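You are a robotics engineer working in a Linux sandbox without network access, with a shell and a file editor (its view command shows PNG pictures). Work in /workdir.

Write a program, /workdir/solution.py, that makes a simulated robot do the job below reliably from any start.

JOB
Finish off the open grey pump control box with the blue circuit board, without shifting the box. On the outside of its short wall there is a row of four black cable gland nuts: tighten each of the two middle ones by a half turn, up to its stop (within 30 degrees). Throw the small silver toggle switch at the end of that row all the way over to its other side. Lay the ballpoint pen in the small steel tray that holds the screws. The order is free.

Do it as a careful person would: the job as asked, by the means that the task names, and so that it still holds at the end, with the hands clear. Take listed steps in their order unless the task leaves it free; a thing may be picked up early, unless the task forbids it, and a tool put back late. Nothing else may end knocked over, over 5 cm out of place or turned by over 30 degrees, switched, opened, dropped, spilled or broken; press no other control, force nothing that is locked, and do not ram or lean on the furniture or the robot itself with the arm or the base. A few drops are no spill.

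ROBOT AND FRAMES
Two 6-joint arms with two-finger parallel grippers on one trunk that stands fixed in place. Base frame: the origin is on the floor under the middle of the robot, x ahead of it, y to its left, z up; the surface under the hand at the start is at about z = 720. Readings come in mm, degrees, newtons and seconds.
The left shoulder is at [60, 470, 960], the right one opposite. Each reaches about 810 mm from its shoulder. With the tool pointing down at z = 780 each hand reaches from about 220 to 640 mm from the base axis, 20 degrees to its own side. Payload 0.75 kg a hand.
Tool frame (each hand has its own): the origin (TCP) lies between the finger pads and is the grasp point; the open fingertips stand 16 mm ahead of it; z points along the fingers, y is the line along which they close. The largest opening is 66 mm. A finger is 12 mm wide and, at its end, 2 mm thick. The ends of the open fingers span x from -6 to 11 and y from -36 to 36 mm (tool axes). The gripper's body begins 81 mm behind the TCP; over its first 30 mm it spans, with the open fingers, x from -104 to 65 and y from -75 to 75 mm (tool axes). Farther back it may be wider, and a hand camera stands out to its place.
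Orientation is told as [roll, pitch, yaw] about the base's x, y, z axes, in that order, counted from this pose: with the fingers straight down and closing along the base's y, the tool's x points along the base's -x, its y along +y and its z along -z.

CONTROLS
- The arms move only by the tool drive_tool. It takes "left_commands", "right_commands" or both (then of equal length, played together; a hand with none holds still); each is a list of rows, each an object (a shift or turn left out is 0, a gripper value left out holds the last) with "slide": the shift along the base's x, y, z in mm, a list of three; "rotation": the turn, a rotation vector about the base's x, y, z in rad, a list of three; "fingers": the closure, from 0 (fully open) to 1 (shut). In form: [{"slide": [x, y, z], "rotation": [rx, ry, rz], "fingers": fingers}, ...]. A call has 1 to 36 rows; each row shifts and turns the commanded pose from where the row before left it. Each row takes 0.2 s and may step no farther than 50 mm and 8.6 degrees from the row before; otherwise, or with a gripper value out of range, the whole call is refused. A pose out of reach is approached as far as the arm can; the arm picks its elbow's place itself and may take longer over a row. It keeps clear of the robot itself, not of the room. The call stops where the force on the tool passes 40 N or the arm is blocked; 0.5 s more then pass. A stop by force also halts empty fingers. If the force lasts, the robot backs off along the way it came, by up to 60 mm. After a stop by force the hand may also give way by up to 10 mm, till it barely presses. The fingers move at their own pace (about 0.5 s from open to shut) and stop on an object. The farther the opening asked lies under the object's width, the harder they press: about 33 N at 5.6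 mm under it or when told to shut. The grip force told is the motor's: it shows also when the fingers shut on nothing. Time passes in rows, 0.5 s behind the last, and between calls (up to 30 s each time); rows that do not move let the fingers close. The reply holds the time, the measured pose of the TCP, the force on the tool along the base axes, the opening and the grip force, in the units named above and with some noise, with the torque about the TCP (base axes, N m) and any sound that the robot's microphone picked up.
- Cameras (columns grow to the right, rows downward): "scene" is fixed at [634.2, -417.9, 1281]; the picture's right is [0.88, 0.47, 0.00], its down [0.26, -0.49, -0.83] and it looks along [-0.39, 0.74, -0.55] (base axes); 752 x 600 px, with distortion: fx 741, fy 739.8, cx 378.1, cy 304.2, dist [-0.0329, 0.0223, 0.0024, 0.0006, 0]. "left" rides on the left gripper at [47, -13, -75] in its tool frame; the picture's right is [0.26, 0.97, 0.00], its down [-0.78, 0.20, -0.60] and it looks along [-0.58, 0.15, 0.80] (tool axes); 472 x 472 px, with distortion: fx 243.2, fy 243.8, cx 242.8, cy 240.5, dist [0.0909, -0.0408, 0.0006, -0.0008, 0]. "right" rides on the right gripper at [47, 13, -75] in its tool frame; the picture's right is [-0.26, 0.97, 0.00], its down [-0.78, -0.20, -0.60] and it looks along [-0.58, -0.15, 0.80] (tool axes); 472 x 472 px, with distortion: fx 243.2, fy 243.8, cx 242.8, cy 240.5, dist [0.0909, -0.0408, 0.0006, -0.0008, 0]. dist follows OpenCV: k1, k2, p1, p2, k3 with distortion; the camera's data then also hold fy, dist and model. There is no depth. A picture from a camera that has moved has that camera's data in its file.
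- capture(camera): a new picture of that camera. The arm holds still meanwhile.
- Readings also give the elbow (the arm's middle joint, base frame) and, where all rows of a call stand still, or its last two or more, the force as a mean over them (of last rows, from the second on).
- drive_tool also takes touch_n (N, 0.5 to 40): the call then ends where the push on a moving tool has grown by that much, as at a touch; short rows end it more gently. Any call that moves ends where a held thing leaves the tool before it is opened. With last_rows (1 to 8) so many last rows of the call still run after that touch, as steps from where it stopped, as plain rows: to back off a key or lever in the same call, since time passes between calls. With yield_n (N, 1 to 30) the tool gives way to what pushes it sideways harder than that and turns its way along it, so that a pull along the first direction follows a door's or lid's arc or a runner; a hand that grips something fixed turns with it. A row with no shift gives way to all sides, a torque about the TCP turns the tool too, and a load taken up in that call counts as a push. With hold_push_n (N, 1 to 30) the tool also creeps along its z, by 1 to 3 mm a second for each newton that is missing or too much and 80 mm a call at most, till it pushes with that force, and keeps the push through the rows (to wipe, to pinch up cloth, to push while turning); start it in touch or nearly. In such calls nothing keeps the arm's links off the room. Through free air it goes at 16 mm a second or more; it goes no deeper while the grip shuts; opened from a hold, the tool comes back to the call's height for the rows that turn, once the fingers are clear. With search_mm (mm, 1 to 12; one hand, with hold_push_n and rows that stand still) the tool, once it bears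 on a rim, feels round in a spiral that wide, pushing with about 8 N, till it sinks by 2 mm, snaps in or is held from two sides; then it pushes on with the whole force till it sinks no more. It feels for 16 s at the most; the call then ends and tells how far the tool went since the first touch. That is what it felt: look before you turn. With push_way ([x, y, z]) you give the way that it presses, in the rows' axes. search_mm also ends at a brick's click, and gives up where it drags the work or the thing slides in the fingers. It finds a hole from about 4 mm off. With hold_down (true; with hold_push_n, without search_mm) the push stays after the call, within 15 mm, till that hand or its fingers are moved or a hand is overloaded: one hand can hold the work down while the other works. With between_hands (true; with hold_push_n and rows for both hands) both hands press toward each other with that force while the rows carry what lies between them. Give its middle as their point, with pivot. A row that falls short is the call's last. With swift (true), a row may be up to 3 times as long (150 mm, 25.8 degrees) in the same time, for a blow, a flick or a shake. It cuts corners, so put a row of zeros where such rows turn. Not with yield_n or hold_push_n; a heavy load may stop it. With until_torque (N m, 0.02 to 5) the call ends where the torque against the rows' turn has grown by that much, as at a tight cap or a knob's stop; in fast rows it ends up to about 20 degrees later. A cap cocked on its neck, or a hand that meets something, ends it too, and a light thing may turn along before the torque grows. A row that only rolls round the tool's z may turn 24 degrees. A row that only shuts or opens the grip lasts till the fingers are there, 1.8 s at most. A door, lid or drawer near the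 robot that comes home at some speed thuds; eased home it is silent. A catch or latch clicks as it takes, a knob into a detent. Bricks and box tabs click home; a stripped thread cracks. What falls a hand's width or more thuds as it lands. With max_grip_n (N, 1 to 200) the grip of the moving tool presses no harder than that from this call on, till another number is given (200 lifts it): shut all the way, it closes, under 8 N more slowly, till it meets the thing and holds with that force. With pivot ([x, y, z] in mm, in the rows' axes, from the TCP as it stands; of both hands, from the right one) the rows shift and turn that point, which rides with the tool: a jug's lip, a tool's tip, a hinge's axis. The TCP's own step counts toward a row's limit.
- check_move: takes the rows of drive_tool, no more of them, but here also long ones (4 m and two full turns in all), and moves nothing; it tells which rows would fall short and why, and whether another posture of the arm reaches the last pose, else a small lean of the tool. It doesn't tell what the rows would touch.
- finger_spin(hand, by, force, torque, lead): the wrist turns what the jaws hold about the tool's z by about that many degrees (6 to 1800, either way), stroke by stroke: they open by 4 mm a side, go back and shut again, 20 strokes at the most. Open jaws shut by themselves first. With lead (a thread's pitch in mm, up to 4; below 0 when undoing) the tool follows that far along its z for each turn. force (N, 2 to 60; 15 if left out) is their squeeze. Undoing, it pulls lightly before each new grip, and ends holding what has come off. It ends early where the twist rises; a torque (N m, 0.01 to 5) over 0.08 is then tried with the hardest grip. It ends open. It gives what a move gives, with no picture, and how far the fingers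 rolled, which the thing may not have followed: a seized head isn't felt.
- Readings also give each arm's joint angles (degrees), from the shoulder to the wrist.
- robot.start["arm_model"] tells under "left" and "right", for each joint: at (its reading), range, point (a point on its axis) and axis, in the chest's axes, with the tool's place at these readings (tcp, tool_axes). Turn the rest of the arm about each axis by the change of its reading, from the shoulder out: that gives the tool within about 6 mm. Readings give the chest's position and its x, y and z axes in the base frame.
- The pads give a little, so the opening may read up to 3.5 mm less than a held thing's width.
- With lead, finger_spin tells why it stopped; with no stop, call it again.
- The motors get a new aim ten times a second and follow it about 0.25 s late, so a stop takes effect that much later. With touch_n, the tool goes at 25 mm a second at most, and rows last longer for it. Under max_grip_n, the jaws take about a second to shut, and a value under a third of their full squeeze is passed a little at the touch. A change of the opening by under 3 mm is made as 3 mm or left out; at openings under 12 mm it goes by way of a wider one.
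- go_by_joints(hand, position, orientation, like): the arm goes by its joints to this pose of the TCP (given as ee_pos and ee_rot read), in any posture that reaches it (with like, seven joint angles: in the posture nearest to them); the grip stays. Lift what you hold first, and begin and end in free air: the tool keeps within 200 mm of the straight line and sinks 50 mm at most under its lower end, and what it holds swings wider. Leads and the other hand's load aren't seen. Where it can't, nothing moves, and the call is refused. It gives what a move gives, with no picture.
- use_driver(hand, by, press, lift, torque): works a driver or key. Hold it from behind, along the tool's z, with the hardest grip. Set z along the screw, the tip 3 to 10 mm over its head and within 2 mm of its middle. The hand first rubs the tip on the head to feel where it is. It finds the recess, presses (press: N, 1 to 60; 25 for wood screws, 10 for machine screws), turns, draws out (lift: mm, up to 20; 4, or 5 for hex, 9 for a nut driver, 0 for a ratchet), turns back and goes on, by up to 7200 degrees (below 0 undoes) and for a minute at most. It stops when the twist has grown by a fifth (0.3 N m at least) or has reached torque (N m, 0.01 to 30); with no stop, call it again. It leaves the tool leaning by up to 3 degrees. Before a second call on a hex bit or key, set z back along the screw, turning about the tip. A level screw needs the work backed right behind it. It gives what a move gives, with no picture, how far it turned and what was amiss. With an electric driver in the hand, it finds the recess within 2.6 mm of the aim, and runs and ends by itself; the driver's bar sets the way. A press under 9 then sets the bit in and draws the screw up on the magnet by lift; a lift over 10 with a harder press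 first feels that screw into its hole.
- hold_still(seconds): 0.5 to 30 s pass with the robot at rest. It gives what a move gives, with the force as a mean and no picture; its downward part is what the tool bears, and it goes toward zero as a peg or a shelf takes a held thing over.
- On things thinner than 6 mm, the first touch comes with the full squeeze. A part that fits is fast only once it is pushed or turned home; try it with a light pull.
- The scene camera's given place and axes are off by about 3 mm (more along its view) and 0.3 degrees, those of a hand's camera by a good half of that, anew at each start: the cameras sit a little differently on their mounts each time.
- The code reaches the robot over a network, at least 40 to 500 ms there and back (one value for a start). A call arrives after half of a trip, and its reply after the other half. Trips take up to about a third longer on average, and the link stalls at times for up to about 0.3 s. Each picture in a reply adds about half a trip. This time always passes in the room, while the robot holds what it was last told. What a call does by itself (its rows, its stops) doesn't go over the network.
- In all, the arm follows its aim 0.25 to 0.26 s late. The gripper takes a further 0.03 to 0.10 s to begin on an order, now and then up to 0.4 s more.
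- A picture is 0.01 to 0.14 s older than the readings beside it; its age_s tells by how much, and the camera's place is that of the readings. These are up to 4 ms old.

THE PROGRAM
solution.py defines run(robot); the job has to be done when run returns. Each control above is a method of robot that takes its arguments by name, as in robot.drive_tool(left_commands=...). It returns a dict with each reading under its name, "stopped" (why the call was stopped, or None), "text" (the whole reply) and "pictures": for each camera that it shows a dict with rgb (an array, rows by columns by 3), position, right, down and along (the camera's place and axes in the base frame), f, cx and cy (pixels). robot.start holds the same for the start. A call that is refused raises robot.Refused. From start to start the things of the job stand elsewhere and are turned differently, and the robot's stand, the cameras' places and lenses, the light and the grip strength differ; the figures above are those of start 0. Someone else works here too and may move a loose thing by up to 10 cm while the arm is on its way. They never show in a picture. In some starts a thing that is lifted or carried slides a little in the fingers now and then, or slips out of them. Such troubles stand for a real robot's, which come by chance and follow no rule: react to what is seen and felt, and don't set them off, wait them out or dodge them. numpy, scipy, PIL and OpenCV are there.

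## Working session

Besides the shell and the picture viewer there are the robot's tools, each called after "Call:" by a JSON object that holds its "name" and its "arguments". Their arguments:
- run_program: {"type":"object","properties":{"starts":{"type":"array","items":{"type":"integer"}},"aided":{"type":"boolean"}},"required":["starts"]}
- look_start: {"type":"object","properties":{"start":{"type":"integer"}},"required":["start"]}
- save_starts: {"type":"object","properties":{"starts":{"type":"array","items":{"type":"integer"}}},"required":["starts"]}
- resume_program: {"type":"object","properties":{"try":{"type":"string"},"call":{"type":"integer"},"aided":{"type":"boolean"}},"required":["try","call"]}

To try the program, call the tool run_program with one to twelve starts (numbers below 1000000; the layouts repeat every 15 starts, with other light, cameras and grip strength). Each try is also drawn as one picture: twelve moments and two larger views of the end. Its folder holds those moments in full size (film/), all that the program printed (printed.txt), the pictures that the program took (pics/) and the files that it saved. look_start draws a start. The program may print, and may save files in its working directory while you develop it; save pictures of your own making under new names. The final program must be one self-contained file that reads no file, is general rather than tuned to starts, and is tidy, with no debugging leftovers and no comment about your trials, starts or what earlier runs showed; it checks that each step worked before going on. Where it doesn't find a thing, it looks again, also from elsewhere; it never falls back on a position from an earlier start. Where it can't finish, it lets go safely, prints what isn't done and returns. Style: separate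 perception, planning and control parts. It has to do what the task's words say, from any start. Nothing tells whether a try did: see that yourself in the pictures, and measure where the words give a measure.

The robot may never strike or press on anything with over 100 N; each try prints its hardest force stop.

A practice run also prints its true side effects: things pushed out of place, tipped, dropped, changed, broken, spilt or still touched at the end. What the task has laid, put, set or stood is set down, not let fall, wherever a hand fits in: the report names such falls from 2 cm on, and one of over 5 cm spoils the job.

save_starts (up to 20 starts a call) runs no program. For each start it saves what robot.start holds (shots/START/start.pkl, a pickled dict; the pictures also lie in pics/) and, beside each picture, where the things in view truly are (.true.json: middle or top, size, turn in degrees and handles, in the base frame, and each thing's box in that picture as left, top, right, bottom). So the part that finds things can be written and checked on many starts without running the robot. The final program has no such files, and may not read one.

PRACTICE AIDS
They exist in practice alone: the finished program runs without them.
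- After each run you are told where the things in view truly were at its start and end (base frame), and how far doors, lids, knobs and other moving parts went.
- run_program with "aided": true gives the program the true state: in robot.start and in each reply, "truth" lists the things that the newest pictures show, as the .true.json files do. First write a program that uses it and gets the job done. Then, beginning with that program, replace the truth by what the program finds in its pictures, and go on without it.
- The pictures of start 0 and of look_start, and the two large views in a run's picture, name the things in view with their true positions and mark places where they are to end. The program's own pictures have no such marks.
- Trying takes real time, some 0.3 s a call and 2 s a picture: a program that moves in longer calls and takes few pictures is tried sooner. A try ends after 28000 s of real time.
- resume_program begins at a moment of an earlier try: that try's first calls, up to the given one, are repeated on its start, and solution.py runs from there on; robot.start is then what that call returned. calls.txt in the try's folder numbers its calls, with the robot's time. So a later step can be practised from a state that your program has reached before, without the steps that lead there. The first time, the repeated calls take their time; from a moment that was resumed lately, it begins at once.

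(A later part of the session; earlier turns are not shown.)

Call:
{"name": "run_program", "arguments": {"starts": [3000,3002,3004,3005,3008,3009,3010,3011,3012,3014]}}

```text
start 3000: the program ran to its end; ended at 488 s after 178 calls; force stops 0; side effects: none; picture: runs/042_start3000/film.png
truly, at the start (base frame, mm): ballpoint pen middle [414.0, 47.0, 724.0], turned 154.0 degrees; screw tray middle [382.0, 266.0, 728.0], turned 27.0 degrees; pump gland nut middle [592.0, 57.0, 767.0], turned to 0.0 degrees (shut 0.0, open 180.0); solar gland nut middle [602.0, 92.0, 767.0], turned to 0.0 degrees (shut 0.0, open 180.0); mode switch middle [606.0, 135.0, 784.0], turned to -25.0 degrees (shut -25.0, open 25.0); knurled cover screw middle [391.0, 256.0, 728.0], turned 76.0 degrees; knurled cover screw middle [380.0, 277.0, 728.0], turned 76.0 degrees; knurled cover screw middle [402.0, 236.0, 728.0], turned 76.0 degrees; knurled cover screw middle [370.0, 297.0, 728.0], turned 76.0 degrees; minus array plug middle [551.0, -30.0, 729.0], turned 171.0 degrees; sensor gland nut middle [589.0, 26.0, 767.0], turned to 0.0 degrees (shut 0.0, open 180.0); black array lead middle [517.0, 332.0, 723.0]; plus array plug middle [518.0, -271.0, 729.0], turned 0.0 degrees; battery gland nut middle [609.0, 116.0, 767.0], turned to 0.0 degrees (shut 0.0, open 180.0); TANK terminal screw middle [658.0, 9.0, 766.0], turned to 0.0 degrees (shut 0.0, open 360.0); COM2 terminal screw middle [660.0, 18.0, 766.0], turned to 0.0 degrees (shut 0.0, open 360.0)
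truly, at the end (base frame, mm): ballpoint pen middle [382.0, 243.0, 736.0], turned -48.0 degrees; screw tray middle [382.0, 266.0, 728.0], turned 27.0 degrees; pump gland nut middle [593.0, 59.0, 767.0], turned to 180.0 degrees (shut 0.0, open 180.0); solar gland nut middle [603.0, 94.0, 767.0], turned to 180.0 degrees (shut 0.0, open 180.0); mode switch middle [607.0, 137.0, 772.0], turned to 25.0 degrees (shut -25.0, open 25.0); knurled cover screw middle [370.0, 297.0, 728.0], turned 76.0 degrees; knurled cover screw middle [380.0, 277.0, 728.0], turned 76.0 degrees; knurled cover screw middle [391.0, 256.0, 728.0], turned 76.0 degrees; knurled cover screw middle [401.0, 236.0, 728.0], turned 76.0 degrees; black array lead middle [517.0, 332.0, 723.0]; W fork lug middle [548.0, 405.0, 724.0], turned -33.0 degrees; plus array plug middle [518.0, -271.0, 729.0], turned 0.0 degrees; V fork lug middle [580.0, 405.0, 724.0], turned -27.0 degrees; red array lead middle [540.0, -543.0, 723.0]; P+ fork lug middle [575.0, -405.0, 724.0], turned 114.0 degrees; U fork lug middle [612.0, 405.0, 724.0], turned -22.0 degrees
truly, parts that move: pump gland nut turns from 0 (shut) to 180 (open) degrees: 0 at the start, 0 to 180 on the way, 180 at the end; solar gland nut turns from 0 (shut) to 180 (open) degrees: 0 at the start, 0 to 180 on the way, 180 at the end; mode switch turns from -25 (shut) to 25 (open) degrees: -25 at the start, -25 to 25 on the way, 25 at the end; sensor gland nut turns from 0 (shut) to 180 (open) degrees: 0 at the start, 0 to 0 on the way, 0 at the end; battery gland nut turns from 0 (shut) to 180 (open) degrees: 0 at the start, 0 to 0 on the way, 0 at the end; TANK terminal screw turns from 0 (shut) to 360 (open) degrees: 0 at the start, 0 to 0 on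 the way, 0 at the end; COM2 terminal screw turns from 0 (shut) to 360 (open) degrees: 0 at the start, 0 to 0 on the way, 0 at the end; W terminal screw turns from 0 (shut) to 360 (open) degrees: 0 at the start, 0 to 0 on the way, 0 at the end

start 3002: the program ran to its end; ended at 495 s after 191 calls; force stops 0; side effects: none; picture: runs/042_start3002/film.png
truly, at the start (base frame, mm): ballpoint pen middle [327.0, 12.0, 724.0], turned -173.0 degrees; screw tray middle [354.0, 229.0, 728.0], turned -28.0 degrees; pump gland nut middle [542.0, 58.0, 767.0], turned to 0.0 degrees (shut 0.0, open 180.0); solar gland nut middle [552.0, 92.0, 767.0], turned to 0.0 degrees (shut 0.0, open 180.0); mode switch middle [556.0, 135.0, 784.0], turned to -25.0 degrees (shut -25.0, open 25.0); knurled cover screw middle [373.0, 257.0, 728.0], turned 21.0 degrees; knurled cover screw middle [362.0, 237.0, 728.0], turned 21.0 degrees; black array lead middle [467.0, 332.0, 723.0]; knurled cover screw middle [351.0, 216.0, 728.0], turned 21.0 degrees; knurled cover screw middle [341.0, 196.0, 728.0], turned 21.0 degrees; W fork lug middle [498.0, 405.0, 724.0], turned -33.0 degrees; V fork lug middle [530.0, 405.0, 724.0], turned -27.0 degrees; U fork lug middle [562.0, 405.0, 724.0], turned -22.0 degrees; battery gland nut middle [559.0, 116.0, 767.0], turned to 0.0 degrees (shut 0.0, open 180.0); B+ terminal screw middle [631.0, 114.0, 766.0], turned to 0.0 degrees (shut 0.0, open 360.0); B- terminal screw middle [629.0, 105.0, 766.0], turned to 0.0 degrees (shut 0.0, open 360.0)
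truly, at the end (base frame, mm): ballpoint pen middle [334.0, 217.0, 736.0], turned -104.0 degrees; screw tray middle [354.0, 229.0, 728.0], turned -28.0 degrees; pump gland nut middle [542.0, 59.0, 767.0], turned to 180.0 degrees (shut 0.0, open 180.0); solar gland nut middle [552.0, 94.0, 767.0], turned to 180.0 degrees (shut 0.0, open 180.0); mode switch middle [557.0, 137.0, 772.0], turned to 25.0 degrees (shut -25.0, open 25.0); knurled cover screw middle [373.0, 257.0, 728.0], turned 21.0 degrees; black array lead middle [467.0, 332.0, 723.0]; W fork lug middle [498.0, 405.0, 724.0], turned -33.0 degrees; knurled cover screw middle [362.0, 237.0, 728.0], turned 21.0 degrees; knurled cover screw middle [351.0, 216.0, 728.0], turned 21.0 degrees; V fork lug middle [530.0, 405.0, 724.0], turned -27.0 degrees; plus array plug middle [469.0, -271.0, 729.0], turned 0.0 degrees; knurled cover screw middle [341.0, 196.0, 728.0], turned 21.0 degrees; red array lead middle [490.0, -543.0, 723.0]; P+ fork lug middle [525.0, -405.0, 724.0], turned 114.0 degrees; U fork lug middle [562.0, 405.0, 724.0], turned -22.0 degrees
truly, parts that move: pump gland nut turns from 0 (shut) to 180 (open) degrees: 0 at the start, 0 to 180 on the way, 180 at the end; solar gland nut turns from 0 (shut) to 180 (open) degrees: 0 at the start, 0 to 180 on the way, 180 at the end; mode switch turns from -25 (shut) to 25 (open) degrees: -25 at the start, -25 to 25 on the way, 25 at the end; battery gland nut turns from 0 (shut) to 180 (open) degrees: 0 at the start, 0 to 0 on the way, 0 at the end; B+ terminal screw turns from 0 (shut) to 360 (open) degrees: 0 at the start, 0 to 0 on the way, 0 at the end; B- terminal screw turns from 0 (shut) to 360 (open) degrees: 0 at the start, 0 to 0 on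 the way, 0 at the end; sensor gland nut turns from 0 (shut) to 180 (open) degrees: 0 at the start, 0 to 0 on the way, 0 at the end; W terminal screw turns from 0 (shut) to 360 (open) degrees: 0 at the start, 0 to 0 on the way, 0 at the end

start 3004: the program ran to its end; ended at 422 s after 171 calls; force stops 0; side effects: none; picture: runs/042_start3004/film.png
truly, at the start (base frame, mm): ballpoint pen middle [564.0, -188.0, 724.0], turned 41.0 degrees; screw tray middle [319.0, 46.0, 728.0], turned -167.0 degrees; pump gland nut middle [590.0, 176.0, 767.0], turned to 0.0 degrees (shut 0.0, open 180.0); solar gland nut middle [572.0, 208.0, 767.0], turned to 0.0 degrees (shut 0.0, open 180.0); mode switch middle [545.0, 241.0, 784.0], turned to -25.0 degrees (shut -25.0, open 25.0); black array lead middle [342.0, 318.0, 723.0]; battery gland nut middle [561.0, 230.0, 767.0], turned to 0.0 degrees (shut 0.0, open 180.0); knurled cover screw middle [308.0, 80.0, 728.0], turned -119.0 degrees; knurled cover screw middle [313.0, 58.0, 728.0], turned -119.0 degrees; knurled cover screw middle [318.0, 35.0, 728.0], turned -119.0 degrees; W fork lug middle [313.0, 391.0, 724.0], turned 12.0 degrees; sensor gland nut middle [610.0, 152.0, 767.0], turned to 0.0 degrees (shut 0.0, open 180.0); knurled cover screw middle [323.0, 13.0, 728.0], turned -119.0 degrees; B+ terminal screw middle [613.0, 279.0, 766.0], turned to 0.0 degrees (shut 0.0, open 360.0); V fork lug middle [336.0, 414.0, 724.0], turned 18.0 degrees; B- terminal screw middle [618.0, 271.0, 766.0], turned to 0.0 degrees (shut 0.0, open 360.0)
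truly, at the end (base frame, mm): ballpoint pen middle [326.0, 72.0, 736.0], turned 116.0 degrees; screw tray middle [319.0, 46.0, 728.0], turned -167.0 degrees; pump gland nut middle [589.0, 177.0, 767.0], turned to 180.0 degrees (shut 0.0, open 180.0); solar gland nut middle [572.0, 209.0, 767.0], turned to 180.0 degrees (shut 0.0, open 180.0); mode switch middle [545.0, 242.0, 772.0], turned to 25.0 degrees (shut -25.0, open 25.0); W fork lug middle [313.0, 391.0, 724.0], turned 12.0 degrees; V fork lug middle [336.0, 414.0, 724.0], turned 18.0 degrees; U fork lug middle [359.0, 436.0, 724.0], turned 23.0 degrees; black array lead middle [342.0, 318.0, 723.0]; blue pump wire middle [324.0, 574.0, 723.0]; yellow pump wire middle [306.0, 576.0, 723.0]; brown pump wire middle [341.0, 571.0, 723.0]; battery gland nut middle [560.0, 231.0, 767.0], turned to 0.0 degrees (shut 0.0, open 180.0); B+ terminal screw middle [613.0, 280.0, 766.0], turned to 0.0 degrees (shut 0.0, open 360.0)
truly, parts that move: pump gland nut turns from 0 (shut) to 180 (open) degrees: 0 at the start, 0 to 180 on the way, 180 at the end; solar gland nut turns from 0 (shut) to 180 (open) degrees: 0 at the start, 0 to 180 on the way, 180 at the end; mode switch turns from -25 (shut) to 25 (open) degrees: -25 at the start, -25 to 25 on the way, 25 at the end; battery gland nut turns from 0 (shut) to 180 (open) degrees: 0 at the start, 0 to 0 on the way, 0 at the end; sensor gland nut turns from 0 (shut) to 180 (open) degrees: 0 at the start, 0 to 0 on the way, 0 at the end; B+ terminal screw turns from 0 (shut) to 360 (open) degrees: 0 at the start, 0 to 0 on the way, 0 at the end; B- terminal screw turns from 0 (shut) to 360 (open) degrees: 0 at the start, 0 to 0 on the way, 0 at the end; WELL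 terminal screw turns from 0 (shut) to 360 (open) degrees: 0 at the start, 0 to 0 on the way, 0 at the end

start 3005: the program ran to its end; ended at 484 s after 183 calls; force stops 0; side effects: none; picture: runs/042_start3005/film.png
truly, at the start (base frame, mm): ballpoint pen middle [378.0, -176.0, 724.0], turned 139.0 degrees; screw tray middle [382.0, -39.0, 728.0], turned -20.0 degrees; pump gland nut middle [592.0, 7.0, 767.0], turned to 0.0 degrees (shut 0.0, open 180.0); solar gland nut middle [602.0, 42.0, 767.0], turned to 0.0 degrees (shut 0.0, open 180.0); mode switch middle [606.0, 85.0, 784.0], turned to -25.0 degrees (shut -25.0, open 25.0); knurled cover screw middle [373.0, -74.0, 728.0], turned 28.0 degrees; knurled cover screw middle [381.0, -52.0, 728.0], turned 28.0 degrees; knurled cover screw middle [389.0, -31.0, 728.0], turned 28.0 degrees; knurled cover screw middle [397.0, -9.0, 728.0], turned 28.0 degrees; minus array plug middle [551.0, -80.0, 729.0], turned 171.0 degrees; sensor gland nut middle [589.0, -24.0, 767.0], turned to 0.0 degrees (shut 0.0, open 180.0); plus array plug middle [518.0, -321.0, 729.0], turned 0.0 degrees; battery gland nut middle [609.0, 66.0, 767.0], turned to 0.0 degrees (shut 0.0, open 180.0); black array lead middle [517.0, 282.0, 723.0]; TANK terminal screw middle [658.0, -41.0, 766.0], turned to 0.0 degrees (shut 0.0, open 360.0); COM2 terminal screw middle [660.0, -32.0, 766.0], turned to 0.0 degrees (shut 0.0, open 360.0)
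truly, at the end (base frame, mm): ballpoint pen middle [366.0, -54.0, 736.0], turned -96.0 degrees; screw tray middle [382.0, -39.0, 728.0], turned -20.0 degrees; pump gland nut middle [593.0, 6.0, 767.0], turned to 180.0 degrees (shut 0.0, open 180.0); solar gland nut middle [603.0, 41.0, 767.0], turned to 180.0 degrees (shut 0.0, open 180.0); mode switch middle [607.0, 84.0, 772.0], turned to 25.0 degrees (shut -25.0, open 25.0); plus array plug middle [518.0, -321.0, 729.0], turned 0.0 degrees; W fork lug middle [548.0, 355.0, 724.0], turned -33.0 degrees; black array lead middle [517.0, 282.0, 723.0]; P+ fork lug middle [575.0, -455.0, 724.0], turned 114.0 degrees; V fork lug middle [580.0, 355.0, 724.0], turned -27.0 degrees; red array lead middle [540.0, -593.0, 723.0]
truly, parts that move: pump gland nut turns from 0 (shut) to 180 (open) degrees: 0 at the start, 0 to 180 on the way, 180 at the end; solar gland nut turns from 0 (shut) to 180 (open) degrees: 0 at the start, 0 to 180 on the way, 180 at the end; mode switch turns from -25 (shut) to 25 (open) degrees: -25 at the start, -25 to 25 on the way, 25 at the end; sensor gland nut turns from 0 (shut) to 180 (open) degrees: 0 at the start, 0 to 0 on the way, 0 at the end; battery gland nut turns from 0 (shut) to 180 (open) degrees: 0 at the start, 0 to 0 on the way, 0 at the end; TANK terminal screw turns from 0 (shut) to 360 (open) degrees: 0 at the start, 0 to 0 on the way, 0 at the end; COM2 terminal screw turns from 0 (shut) to 360 (open) degrees: 0 at the start, 0 to 0 on the way, 0 at the end; W terminal screw turns from 0 (shut) to 360 (open) degrees: 0 at the start, 0 to 0 on the way, 0 at the end

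start 3008: the program ran to its end; ended at 522 s after 220 calls; force stops 0; side effects: none; picture: runs/042_start3008/film.png
truly, at the start (base frame, mm): ballpoint pen middle [282.0, 59.0, 724.0], turned -16.0 degrees; screw tray middle [506.0, 45.0, 728.0], turned 121.0 degrees; pump gland nut middle [530.0, -166.0, 767.0], turned to 0.0 degrees (shut 0.0, open 180.0); solar gland nut middle [561.0, -148.0, 767.0], turned to 0.0 degrees (shut 0.0, open 180.0); mode switch middle [595.0, -121.0, 784.0], turned to -25.0 degrees (shut -25.0, open 25.0); knurled cover screw middle [476.0, 31.0, 728.0], turned 169.0 degrees; knurled cover screw middle [496.0, 43.0, 728.0], turned 169.0 degrees; sensor gland nut middle [506.0, -186.0, 767.0], turned to 0.0 degrees (shut 0.0, open 180.0); minus array plug middle [440.0, -199.0, 729.0], turned 127.0 degrees; knurled cover screw middle [515.0, 55.0, 728.0], turned 169.0 degrees; knurled cover screw middle [535.0, 67.0, 728.0], turned 169.0 degrees; TANK terminal screw middle [542.0, -247.0, 766.0], turned to 0.0 degrees (shut 0.0, open 360.0); COM2 terminal screw middle [550.0, -242.0, 766.0], turned to 0.0 degrees (shut 0.0, open 360.0); speed knob middle [552.0, -285.0, 773.0], turned to 0.0 degrees (shut 0.0, open 270.0); COM1 terminal screw middle [558.0, -236.0, 766.0], turned to 0.0 degrees (shut 0.0, open 360.0); plus array plug middle [246.0, -346.0, 729.0], turned -45.0 degrees
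truly, at the end (base frame, mm): ballpoint pen middle [498.0, 23.0, 736.0], turned -163.0 degrees; screw tray middle [506.0, 45.0, 728.0], turned 121.0 degrees; pump gland nut middle [529.0, -169.0, 767.0], turned to 180.0 degrees (shut 0.0, open 180.0); solar gland nut middle [560.0, -151.0, 767.0], turned to 180.0 degrees (shut 0.0, open 180.0); mode switch middle [593.0, -123.0, 772.0], turned to 25.0 degrees (shut -25.0, open 25.0); plus array plug middle [246.0, -346.0, 729.0], turned -45.0 degrees; fuse carrier middle [335.0, -653.0, 799.0], turned -135.0 degrees; P+ fork lug middle [191.0, -481.0, 724.0], turned 69.0 degrees; terminal screwdriver middle [219.0, -554.0, 732.0], turned -43.0 degrees; isolator switch middle [238.0, -702.0, 794.0], turned to 0.0 degrees (shut 0.0, open 90.0); control box cover middle [504.0, -464.0, 731.0], turned -145.0 degrees; minus array plug middle [440.0, -199.0, 729.0], turned 127.0 degrees; TANK terminal screw middle [542.0, -250.0, 766.0], turned to 0.0 degrees (shut 0.0, open 360.0); red array lead middle [68.0, -553.0, 723.0]; COM2 terminal screw middle [550.0, -245.0, 766.0], turned to 0.0 degrees (shut 0.0, open 360.0); sensor gland nut middle [505.0, -189.0, 767.0], turned to 0.0 degrees (shut 0.0, open 180.0)
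truly, parts that move: pump gland nut turns from 0 (shut) to 180 (open) degrees: 0 at the start, 0 to 180 on the way, 180 at the end; solar gland nut turns from 0 (shut) to 180 (open) degrees: 0 at the start, 0 to 180 on the way, 180 at the end; mode switch turns from -25 (shut) to 25 (open) degrees: -25 at the start, -25 to 25 on the way, 25 at the end; sensor gland nut turns from 0 (shut) to 180 (open) degrees: 0 at the start, 0 to 0 on the way, 0 at the end; TANK terminal screw turns from 0 (shut) to 360 (open) degrees: 0 at the start, 0 to 0 on the way, 0 at the end; COM2 terminal screw turns from 0 (shut) to 360 (open) degrees: 0 at the start, 0 to 0 on the way, 0 at the end; speed knob turns from 0 (shut) to 270 (open) degrees: 0 at the start, 0 to 0 on the way, 0 at the end; COM1 terminal screw turns from 0 (shut) to 360 (open) degrees: 0 at the start, 0 to 0 on the way, 0 at the end

start 3009: the program ran to its end; ended at 447 s after 188 calls; force stops 0; side effects: none; picture: runs/042_start3009/film.png
truly, at the start (base frame, mm): ballpoint pen middle [284.0, -172.0, 724.0], turned -23.0 degrees; screw tray middle [275.0, 100.0, 728.0], turned -78.0 degrees; pump gland nut middle [492.0, -43.0, 767.0], turned to 0.0 degrees (shut 0.0, open 180.0); solar gland nut middle [502.0, -8.0, 767.0], turned to 0.0 degrees (shut 0.0, open 180.0); mode switch middle [506.0, 35.0, 784.0], turned to -25.0 degrees (shut -25.0, open 25.0); knurled cover screw middle [308.0, 103.0, 728.0], turned -30.0 degrees; knurled cover screw middle [286.0, 99.0, 728.0], turned -30.0 degrees; knurled cover screw middle [263.0, 94.0, 728.0], turned -30.0 degrees; knurled cover screw middle [241.0, 89.0, 728.0], turned -30.0 degrees; battery gland nut middle [509.0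, 16.0, 767.0], turned to 0.0 degrees (shut 0.0, open 180.0); black array lead middle [417.0, 232.0, 723.0]; sensor gland nut middle [489.0, -74.0, 767.0], turned to 0.0 degrees (shut 0.0, open 180.0); W fork lug middle [448.0, 305.0, 724.0], turned -33.0 degrees; V fork lug middle [480.0, 305.0, 724.0], turned -27.0 degrees; minus array plug middle [451.0, -130.0, 729.0], turned 171.0 degrees; WELL terminal screw middle [564.0, -63.0, 766.0], turned to 0.0 degrees (shut 0.0, open 360.0)
truly, at the end (base frame, mm): ballpoint pen middle [297.0, 120.0, 736.0], turned -3.0 degrees; screw tray middle [275.0, 100.0, 728.0], turned -78.0 degrees; pump gland nut middle [492.0, -42.0, 767.0], turned to 180.0 degrees (shut 0.0, open 180.0); solar gland nut middle [502.0, -7.0, 767.0], turned to 180.0 degrees (shut 0.0, open 180.0); mode switch middle [506.0, 36.0, 772.0], turned to 25.0 degrees (shut -25.0, open 25.0); plus array plug middle [418.0, -371.0, 729.0], turned 0.0 degrees; W fork lug middle [448.0, 305.0, 724.0], turned -33.0 degrees; P- fork lug middle [413.0, 575.0, 724.0], turned -5.0 degrees; P+ fork lug middle [475.0, -505.0, 724.0], turned 114.0 degrees; V fork lug middle [480.0, 305.0, 724.0], turned -27.0 degrees; black array lead middle [417.0, 232.0, 723.0]; U fork lug middle [512.0, 305.0, 724.0], turned -22.0 degrees; red array lead middle [440.0, -643.0, 723.0]; yellow pump wire middle [574.0, 441.0, 723.0]; terminal screwdriver middle [546.0, -537.0, 732.0], turned 2.0 degrees; blue pump wire middle [585.0, 427.0, 723.0]
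truly, parts that move: pump gland nut turns from 0 (shut) to 180 (open) degrees: 0 at the start, 0 to 180 on the way, 180 at the end; solar gland nut turns from 0 (shut) to 180 (open) degrees: 0 at the start, 0 to 180 on the way, 180 at the end; mode switch turns from -25 (shut) to 25 (open) degrees: -25 at the start, -25 to 25 on the way, 25 at the end; battery gland nut turns from 0 (shut) to 180 (open) degrees: 0 at the start, 0 to 0 on the way, 0 at the end; sensor gland nut turns from 0 (shut) to 180 (open) degrees: 0 at the start, 0 to 0 on the way, 0 at the end; WELL terminal screw turns from 0 (shut) to 360 (open) degrees: 0 at the start, 0 to 0 on the way, 0 at the end; COM1 terminal screw turns from 0 (shut) to 360 (open) degrees: 0 at the start, 0 to 0 on the way, 0 at the end; COM2 terminal screw turns from 0 (shut) to 360 (open) degrees: 0 at the start, 0 to 0 on the way, 0 at the end

start 3010: the program ran to its end; ended at 428 s after 186 calls; force stops 0; side effects: none; picture: runs/042_start3010/film.png
truly, at the start (base frame, mm): ballpoint pen middle [351.0, -136.0, 724.0], turned 103.0 degrees; screw tray middle [418.0, 122.0, 728.0], turned 1.0 degrees; pump gland nut middle [592.0, 57.0, 767.0], turned to 0.0 degrees (shut 0.0, open 180.0); solar gland nut middle [602.0, 92.0, 767.0], turned to 0.0 degrees (shut 0.0, open 180.0); mode switch middle [606.0, 135.0, 784.0], turned to -25.0 degrees (shut -25.0, open 25.0); knurled cover screw middle [421.0, 155.0, 728.0], turned 50.0 degrees; knurled cover screw middle [421.0, 132.0, 728.0], turned 50.0 degrees; black array lead middle [517.0, 332.0, 723.0]; knurled cover screw middle [422.0, 109.0, 728.0], turned 50.0 degrees; knurled cover screw middle [422.0, 86.0, 728.0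], turned 50.0 degrees; battery gland nut middle [609.0, 116.0, 767.0], turned to 0.0 degrees (shut 0.0, open 180.0); W fork lug middle [548.0, 405.0, 724.0], turned -33.0 degrees; V fork lug middle [580.0, 405.0, 724.0], turned -27.0 degrees; U fork lug middle [612.0, 405.0, 724.0], turned -22.0 degrees; sensor gland nut middle [589.0, 26.0, 767.0], turned to 0.0 degrees (shut 0.0, open 180.0); B+ terminal screw middle [681.0, 114.0, 766.0], turned to 0.0 degrees (shut 0.0, open 360.0)
truly, at the end (base frame, mm): ballpoint pen middle [412.0, 99.0, 736.0], turned 104.0 degrees; screw tray middle [418.0, 122.0, 728.0], turned 1.0 degrees; pump gland nut middle [594.0, 56.0, 767.0], turned to 180.0 degrees (shut 0.0, open 180.0); solar gland nut middle [603.0, 91.0, 767.0], turned to 180.0 degrees (shut 0.0, open 180.0); mode switch middle [607.0, 134.0, 772.0], turned to 25.0 degrees (shut -25.0, open 25.0); black array lead middle [517.0, 332.0, 723.0]; plus array plug middle [518.0, -271.0, 729.0], turned 0.0 degrees; red array lead middle [540.0, -543.0, 723.0]; knurled cover screw middle [421.0, 155.0, 728.0], turned 50.0 degrees; P+ fork lug middle [575.0, -405.0, 724.0], turned 114.0 degrees; knurled cover screw middle [421.0, 132.0, 728.0], turned 51.0 degrees
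truly, parts that move: pump gland nut turns from 0 (shut) to 180 (open) degrees: 0 at the start, 0 to 180 on the way, 180 at the end; solar gland nut turns from 0 (shut) to 180 (open) degrees: 0 at the start, 0 to 180 on the way, 180 at the end; mode switch turns from -25 (shut) to 25 (open) degrees: -25 at the start, -25 to 25 on the way, 25 at the end; battery gland nut turns from 0 (shut) to 180 (open) degrees: 0 at the start, 0 to 0 on the way, 0 at the end; sensor gland nut turns from 0 (shut) to 180 (open) degrees: 0 at the start, 0 to 0 on the way, 0 at the end; B+ terminal screw turns from 0 (shut) to 360 (open) degrees: 0 at the start, 0 to 0 on the way, 0 at the end; V terminal screw turns from 0 (shut) to 360 (open) degrees: 0 at the start, 0 to 0 on the way, 0 at the end; U terminal screw turns from 0 (shut) to 360 (open) degrees: 0 at the start, 0 to 0 on the way, 0 at the end

start 3011: the program ran to its end; ended at 454 s after 193 calls; force stops 0; side effects: none; picture: runs/042_start3011/film.png
truly, at the start (base frame, mm): ballpoint pen middle [284.0, -137.0, 724.0], turned -65.0 degrees; screw tray middle [247.0, 62.0, 728.0], turned 113.0 degrees; pump gland nut middle [542.0, 8.0, 767.0], turned to 0.0 degrees (shut 0.0, open 180.0); solar gland nut middle [552.0, 42.0, 767.0], turned to 0.0 degrees (shut 0.0, open 180.0); mode switch middle [556.0, 85.0, 784.0], turned to -25.0 degrees (shut -25.0, open 25.0); sensor gland nut middle [539.0, -24.0, 767.0], turned to 0.0 degrees (shut 0.0, open 180.0); minus array plug middle [501.0, -80.0, 729.0], turned 171.0 degrees; knurled cover screw middle [279.0, 79.0, 728.0], turned 161.0 degrees; knurled cover screw middle [257.0, 70.0, 728.0], turned 161.0 degrees; knurled cover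 screw middle [236.0, 61.0, 728.0], turned 161.0 degrees; knurled cover screw middle [215.0, 52.0, 728.0], turned 161.0 degrees; battery gland nut middle [559.0, 66.0, 767.0], turned to 0.0 degrees (shut 0.0, open 180.0); TANK terminal screw middle [608.0, -41.0, 766.0], turned to 0.0 degrees (shut 0.0, open 360.0); COM2 terminal screw middle [610.0, -32.0, 766.0], turned to 0.0 degrees (shut 0.0, open 360.0); COM1 terminal screw middle [612.0, -23.0, 766.0], turned to 0.0 degrees (shut 0.0, open 360.0); WELL terminal screw middle [614.0, -13.0, 766.0], turned to 0.0 degrees (shut 0.0, open 360.0)
truly, at the end (base frame, mm): ballpoint pen middle [269.0, 59.0, 736.0], turned 37.0 degrees; screw tray middle [247.0, 62.0, 728.0], turned 113.0 degrees; pump gland nut middle [543.0, 9.0, 767.0], turned to 180.0 degrees (shut 0.0, open 180.0); solar gland nut middle [553.0, 44.0, 767.0], turned to 180.0 degrees (shut 0.0, open 180.0); mode switch middle [557.0, 87.0, 772.0], turned to 25.0 degrees (shut -25.0, open 25.0); plus array plug middle [469.0, -321.0, 729.0], turned 0.0 degrees; black array lead middle [467.0, 282.0, 723.0]; P+ fork lug middle [525.0, -455.0, 724.0], turned 114.0 degrees; red array lead middle [490.0, -593.0, 723.0]; terminal screwdriver middle [597.0, -487.0, 732.0], turned 2.0 degrees
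truly, parts that move: pump gland nut turns from 0 (shut) to 180 (open) degrees: 0 at the start, 0 to 180 on the way, 180 at the end; solar gland nut turns from 0 (shut) to 180 (open) degrees: 0 at the start, 0 to 180 on the way, 180 at the end; mode switch turns from -25 (shut) to 25 (open) degrees: -25 at the start, -25 to 25 on the way, 25 at the end; sensor gland nut turns from 0 (shut) to 180 (open) degrees: 0 at the start, 0 to 0 on the way, 0 at the end; battery gland nut turns from 0 (shut) to 180 (open) degrees: 0 at the start, 0 to 0 on the way, 0 at the end; TANK terminal screw turns from 0 (shut) to 360 (open) degrees: 0 at the start, 0 to 0 on the way, 0 at the end; COM2 terminal screw turns from 0 (shut) to 360 (open) degrees: 0 at the start, 0 to 0 on the way, 0 at the end; COM1 terminal screw turns from 0 (shut) to 360 (open) degrees: 0 at the start, 0 to 0 on the way, 0 at the end

start 3012: the program ran to its end; ended at 485 s after 190 calls; force stops 0; side effects: none; picture: runs/042_start3012/film.png
truly, at the start (base frame, mm): ballpoint pen middle [356.0, -64.0, 724.0], turned 74.0 degrees; screw tray middle [350.0, 91.0, 728.0], turned 61.0 degrees; pump gland nut middle [592.0, 58.0, 767.0], turned to 0.0 degrees (shut 0.0, open 180.0); solar gland nut middle [602.0, 92.0, 767.0], turned to 0.0 degrees (shut 0.0, open 180.0); mode switch middle [606.0, 135.0, 784.0], turned to -25.0 degrees (shut -25.0, open 25.0); black array lead middle [517.0, 332.0, 723.0]; W fork lug middle [548.0, 405.0, 724.0], turned -33.0 degrees; V fork lug middle [580.0, 405.0, 724.0], turned -27.0 degrees; knurled cover screw middle [323.0, 110.0, 728.0], turned 109.0 degrees; knurled cover screw middle [343.0, 99.0, 728.0], turned 109.0 degrees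; U fork lug middle [612.0, 405.0, 724.0], turned -22.0 degrees; knurled cover screw middle [363.0, 88.0, 728.0], turned 109.0 degrees; knurled cover screw middle [383.0, 77.0, 728.0], turned 109.0 degrees; battery gland nut middle [609.0, 116.0, 767.0], turned to 0.0 degrees (shut 0.0, open 180.0); B+ terminal screw middle [681.0, 114.0, 766.0], turned to 0.0 degrees (shut 0.0, open 360.0); sensor gland nut middle [589.0, 26.0, 767.0], turned to 0.0 degrees (shut 0.0, open 180.0)
truly, at the end (base frame, mm): ballpoint pen middle [367.0, 72.0, 737.0], turned -15.0 degrees; screw tray middle [350.0, 91.0, 728.0], turned 61.0 degrees; pump gland nut middle [592.0, 58.0, 767.0], turned to 180.0 degrees (shut 0.0, open 180.0); solar gland nut middle [602.0, 93.0, 767.0], turned to 180.0 degrees (shut 0.0, open 180.0); mode switch middle [606.0, 136.0, 772.0], turned to 25.0 degrees (shut -25.0, open 25.0); black array lead middle [517.0, 332.0, 723.0]; W fork lug middle [548.0, 405.0, 724.0], turned -33.0 degrees; plus array plug middle [519.0, -271.0, 729.0], turned 0.0 degrees; red array lead middle [540.0, -543.0, 723.0]; P+ fork lug middle [575.0, -405.0, 724.0], turned 114.0 degrees; knurled cover screw middle [323.0, 110.0, 728.0], turned 109.0 degrees
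truly, parts that move: pump gland nut turns from 0 (shut) to 180 (open) degrees: 0 at the start, 0 to 180 on the way, 180 at the end; solar gland nut turns from 0 (shut) to 180 (open) degrees: 0 at the start, 0 to 180 on the way, 180 at the end; mode switch turns from -25 (shut) to 25 (open) degrees: -25 at the start, -25 to 25 on the way, 25 at the end; battery gland nut turns from 0 (shut) to 180 (open) degrees: 0 at the start, 0 to 0 on the way, 0 at the end; B+ terminal screw turns from 0 (shut) to 360 (open) degrees: 0 at the start, 0 to 0 on the way, 0 at the end; sensor gland nut turns from 0 (shut) to 180 (open) degrees: 0 at the start, 0 to 0 on the way, 0 at the end; W terminal screw turns from 0 (shut) to 360 (open) degrees: 0 at the start, 0 to 0 on the way, 0 at the end; V terminal screw turns from 0 (shut) to 360 (open) degrees: 0 at the start, 0 to 0 on the way, 0 at the end

start 3014: the program ran to its end; ended at 496 s after 198 calls; force stops 0; side effects: none; picture: runs/042_start3014/film.png
truly, at the start (base frame, mm): ballpoint pen middle [252.0, -107.0, 724.0], turned -17.0 degrees; screw tray middle [252.0, 58.0, 728.0], turned -16.0 degrees; pump gland nut middle [542.0, 8.0, 767.0], turned to 0.0 degrees (shut 0.0, open 180.0); solar gland nut middle [552.0, 42.0, 767.0], turned to 0.0 degrees (shut 0.0, open 180.0); mode switch middle [556.0, 85.0, 784.0], turned to -25.0 degrees (shut -25.0, open 25.0); knurled cover screw middle [246.0, 23.0, 728.0], turned 32.0 degrees; knurled cover screw middle [252.0, 45.0, 728.0], turned 32.0 degrees; minus array plug middle [501.0, -80.0, 729.0], turned 171.0 degrees; sensor gland nut middle [539.0, -24.0, 767.0], turned to 0.0 degrees (shut 0.0, open 180.0); knurled cover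 screw middle [258.0, 67.0, 728.0], turned 32.0 degrees; knurled cover screw middle [265.0, 89.0, 728.0], turned 32.0 degrees; black array lead middle [467.0, 282.0, 723.0]; battery gland nut middle [559.0, 66.0, 767.0], turned to 0.0 degrees (shut 0.0, open 180.0); W fork lug middle [498.0, 355.0, 724.0], turned -33.0 degrees; plus array plug middle [469.0, -321.0, 729.0], turned 0.0 degrees; V fork lug middle [530.0, 355.0, 724.0], turned -27.0 degrees
truly, at the end (base frame, mm): ballpoint pen middle [235.0, 42.0, 736.0], turned -94.0 degrees; screw tray middle [252.0, 58.0, 728.0], turned -16.0 degrees; pump gland nut middle [543.0, 10.0, 767.0], turned to 180.0 degrees (shut 0.0, open 180.0); solar gland nut middle [553.0, 45.0, 767.0], turned to 180.0 degrees (shut 0.0, open 180.0); mode switch middle [558.0, 87.0, 772.0], turned to 25.0 degrees (shut -25.0, open 25.0); plus array plug middle [469.0, -321.0, 729.0], turned 0.0 degrees; black array lead middle [467.0, 282.0, 723.0]; P+ fork lug middle [525.0, -455.0, 724.0], turned 114.0 degrees; red array lead middle [490.0, -593.0, 723.0]
truly, parts that move: pump gland nut turns from 0 (shut) to 180 (open) degrees: 0 at the start, 0 to 180 on the way, 180 at the end; solar gland nut turns from 0 (shut) to 180 (open) degrees: 0 at the start, 0 to 180 on the way, 180 at the end; mode switch turns from -25 (shut) to 25 (open) degrees: -25 at the start, -25 to 25 on the way, 25 at the end; sensor gland nut turns from 0 (shut) to 180 (open) degrees: 0 at the start, 0 to 0 on the way, 0 at the end; battery gland nut turns from 0 (shut) to 180 (open) degrees: 0 at the start, 0 to 0 on the way, 0 at the end; B- terminal screw turns from 0 (shut) to 360 (open) degrees: 0 at the start, 0 to 0 on the way, 0 at the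 end; P- terminal screw turns from 0 (shut) to 360 (open) degrees: 0 at the start, 0 to 0 on the way, 0 at the end; speed knob turns from 0 (shut) to 270 (open) degrees: 0 at the start, 0 to 0 on the way, 0 at the end
```

```bash
cd /workdir && echo "printed: [$(cat runs/04[12]_*/printed.txt)]"; md5sum solution.py runs/04[12]_*/solution.py | cut -c1-32 | uniq -c; python3 - <<'EOF'
import glob, numpy as np, cv2
t=[]
for d in sorted(glob.glob('runs/04[12]_*'),key=lambda d:d[-4:]):
    im=cv2.imread(sorted(glob.glob(d+'/pics/*.png'))[-1])[20:270,115:365]
    im=cv2.resize(np.clip(255*(im/255.)**0.8,0,255).astype(np.uint8),(300,300),interpolation=cv2.INTER_CUBIC)
    cv2.putText(im,d[-4:],(4,16),0,0.5,(0,255,255),1); t.append(im)
cv2.imwrite('v/end_views_v2.png',np.vstack([np.hstack(t[i:i+5]) for i in range(0,15,5)]))
EOF
```

```text
printed: []
     16 9d3e866182542889036b9c1132e1d95f
```

View /workdir/v/end_views_v2.png

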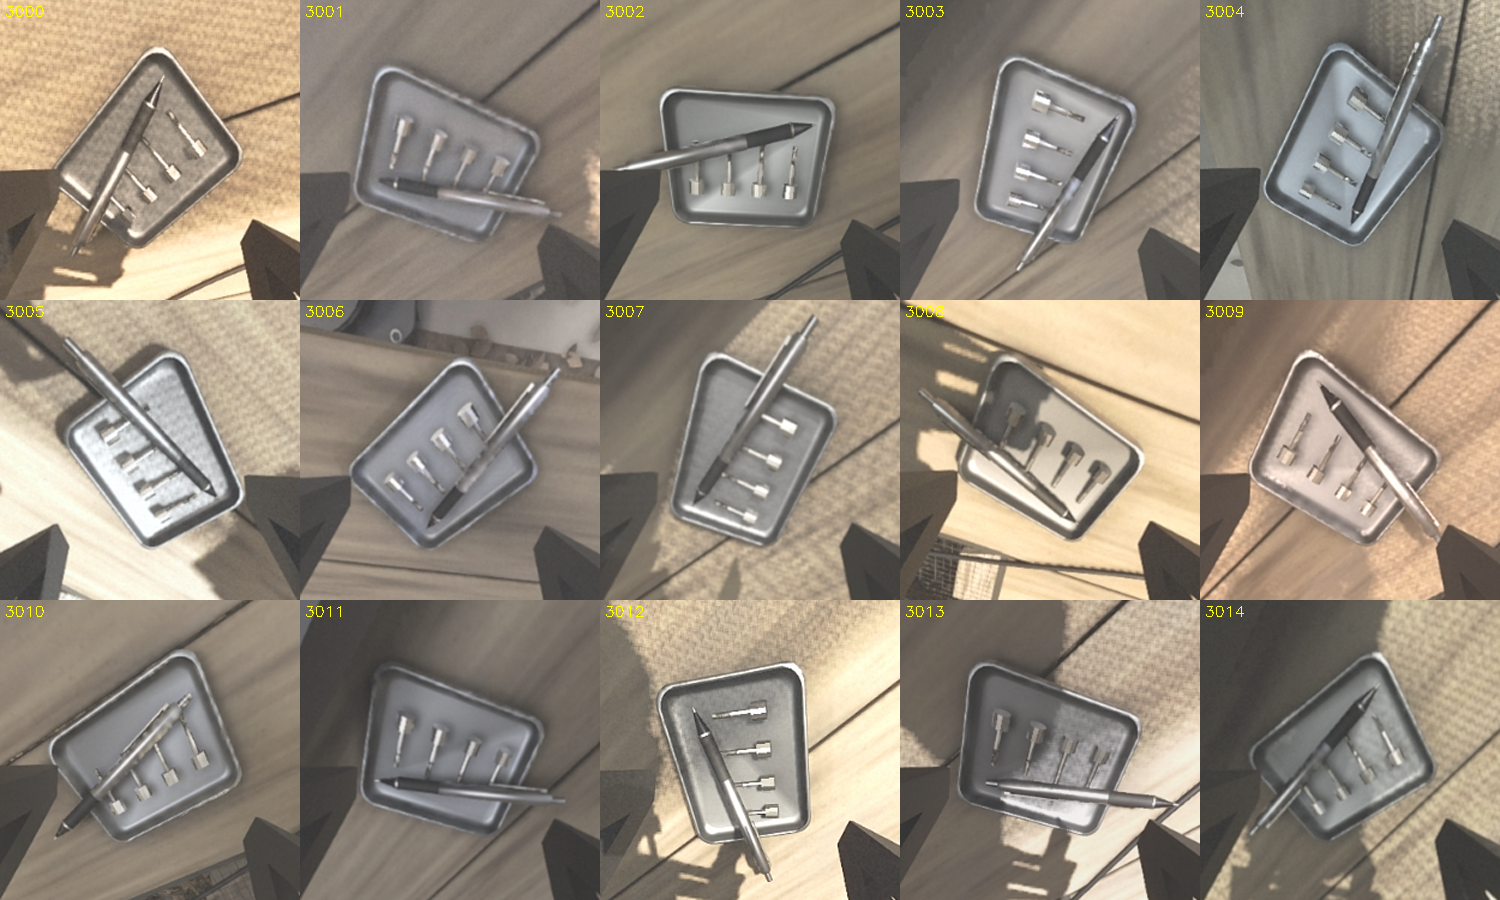

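```bash
cd /workdir && md5sum solution.py runs/04[12]_*/solution.py | cut -c1-32 | uniq -c && python3 -c "import ast;ast.parse(open('solution.py').read());print('parses')" && grep -nE "^(import|from) |truth|open\(|pickle|print\(" solution.py; echo "printed in the 15 tries: [$(cat runs/04[12]_*/printed.txt)]"
```

```text
     16 9d3e866182542889036b9c1132e1d95f
parses
12:import copy
13:import functools
14:import itertools
15:from collections import namedtuple
17:import cv2
18:import numpy as np
19:from scipy.ndimage import gaussian_filter1d, map_coordinates, median_filter, uniform_filter1d
20:from scipy.spatial.transform import Rotation
1861:            print(f"Not done: {task}: {reason}.")
printed in the 15 tries: []
```

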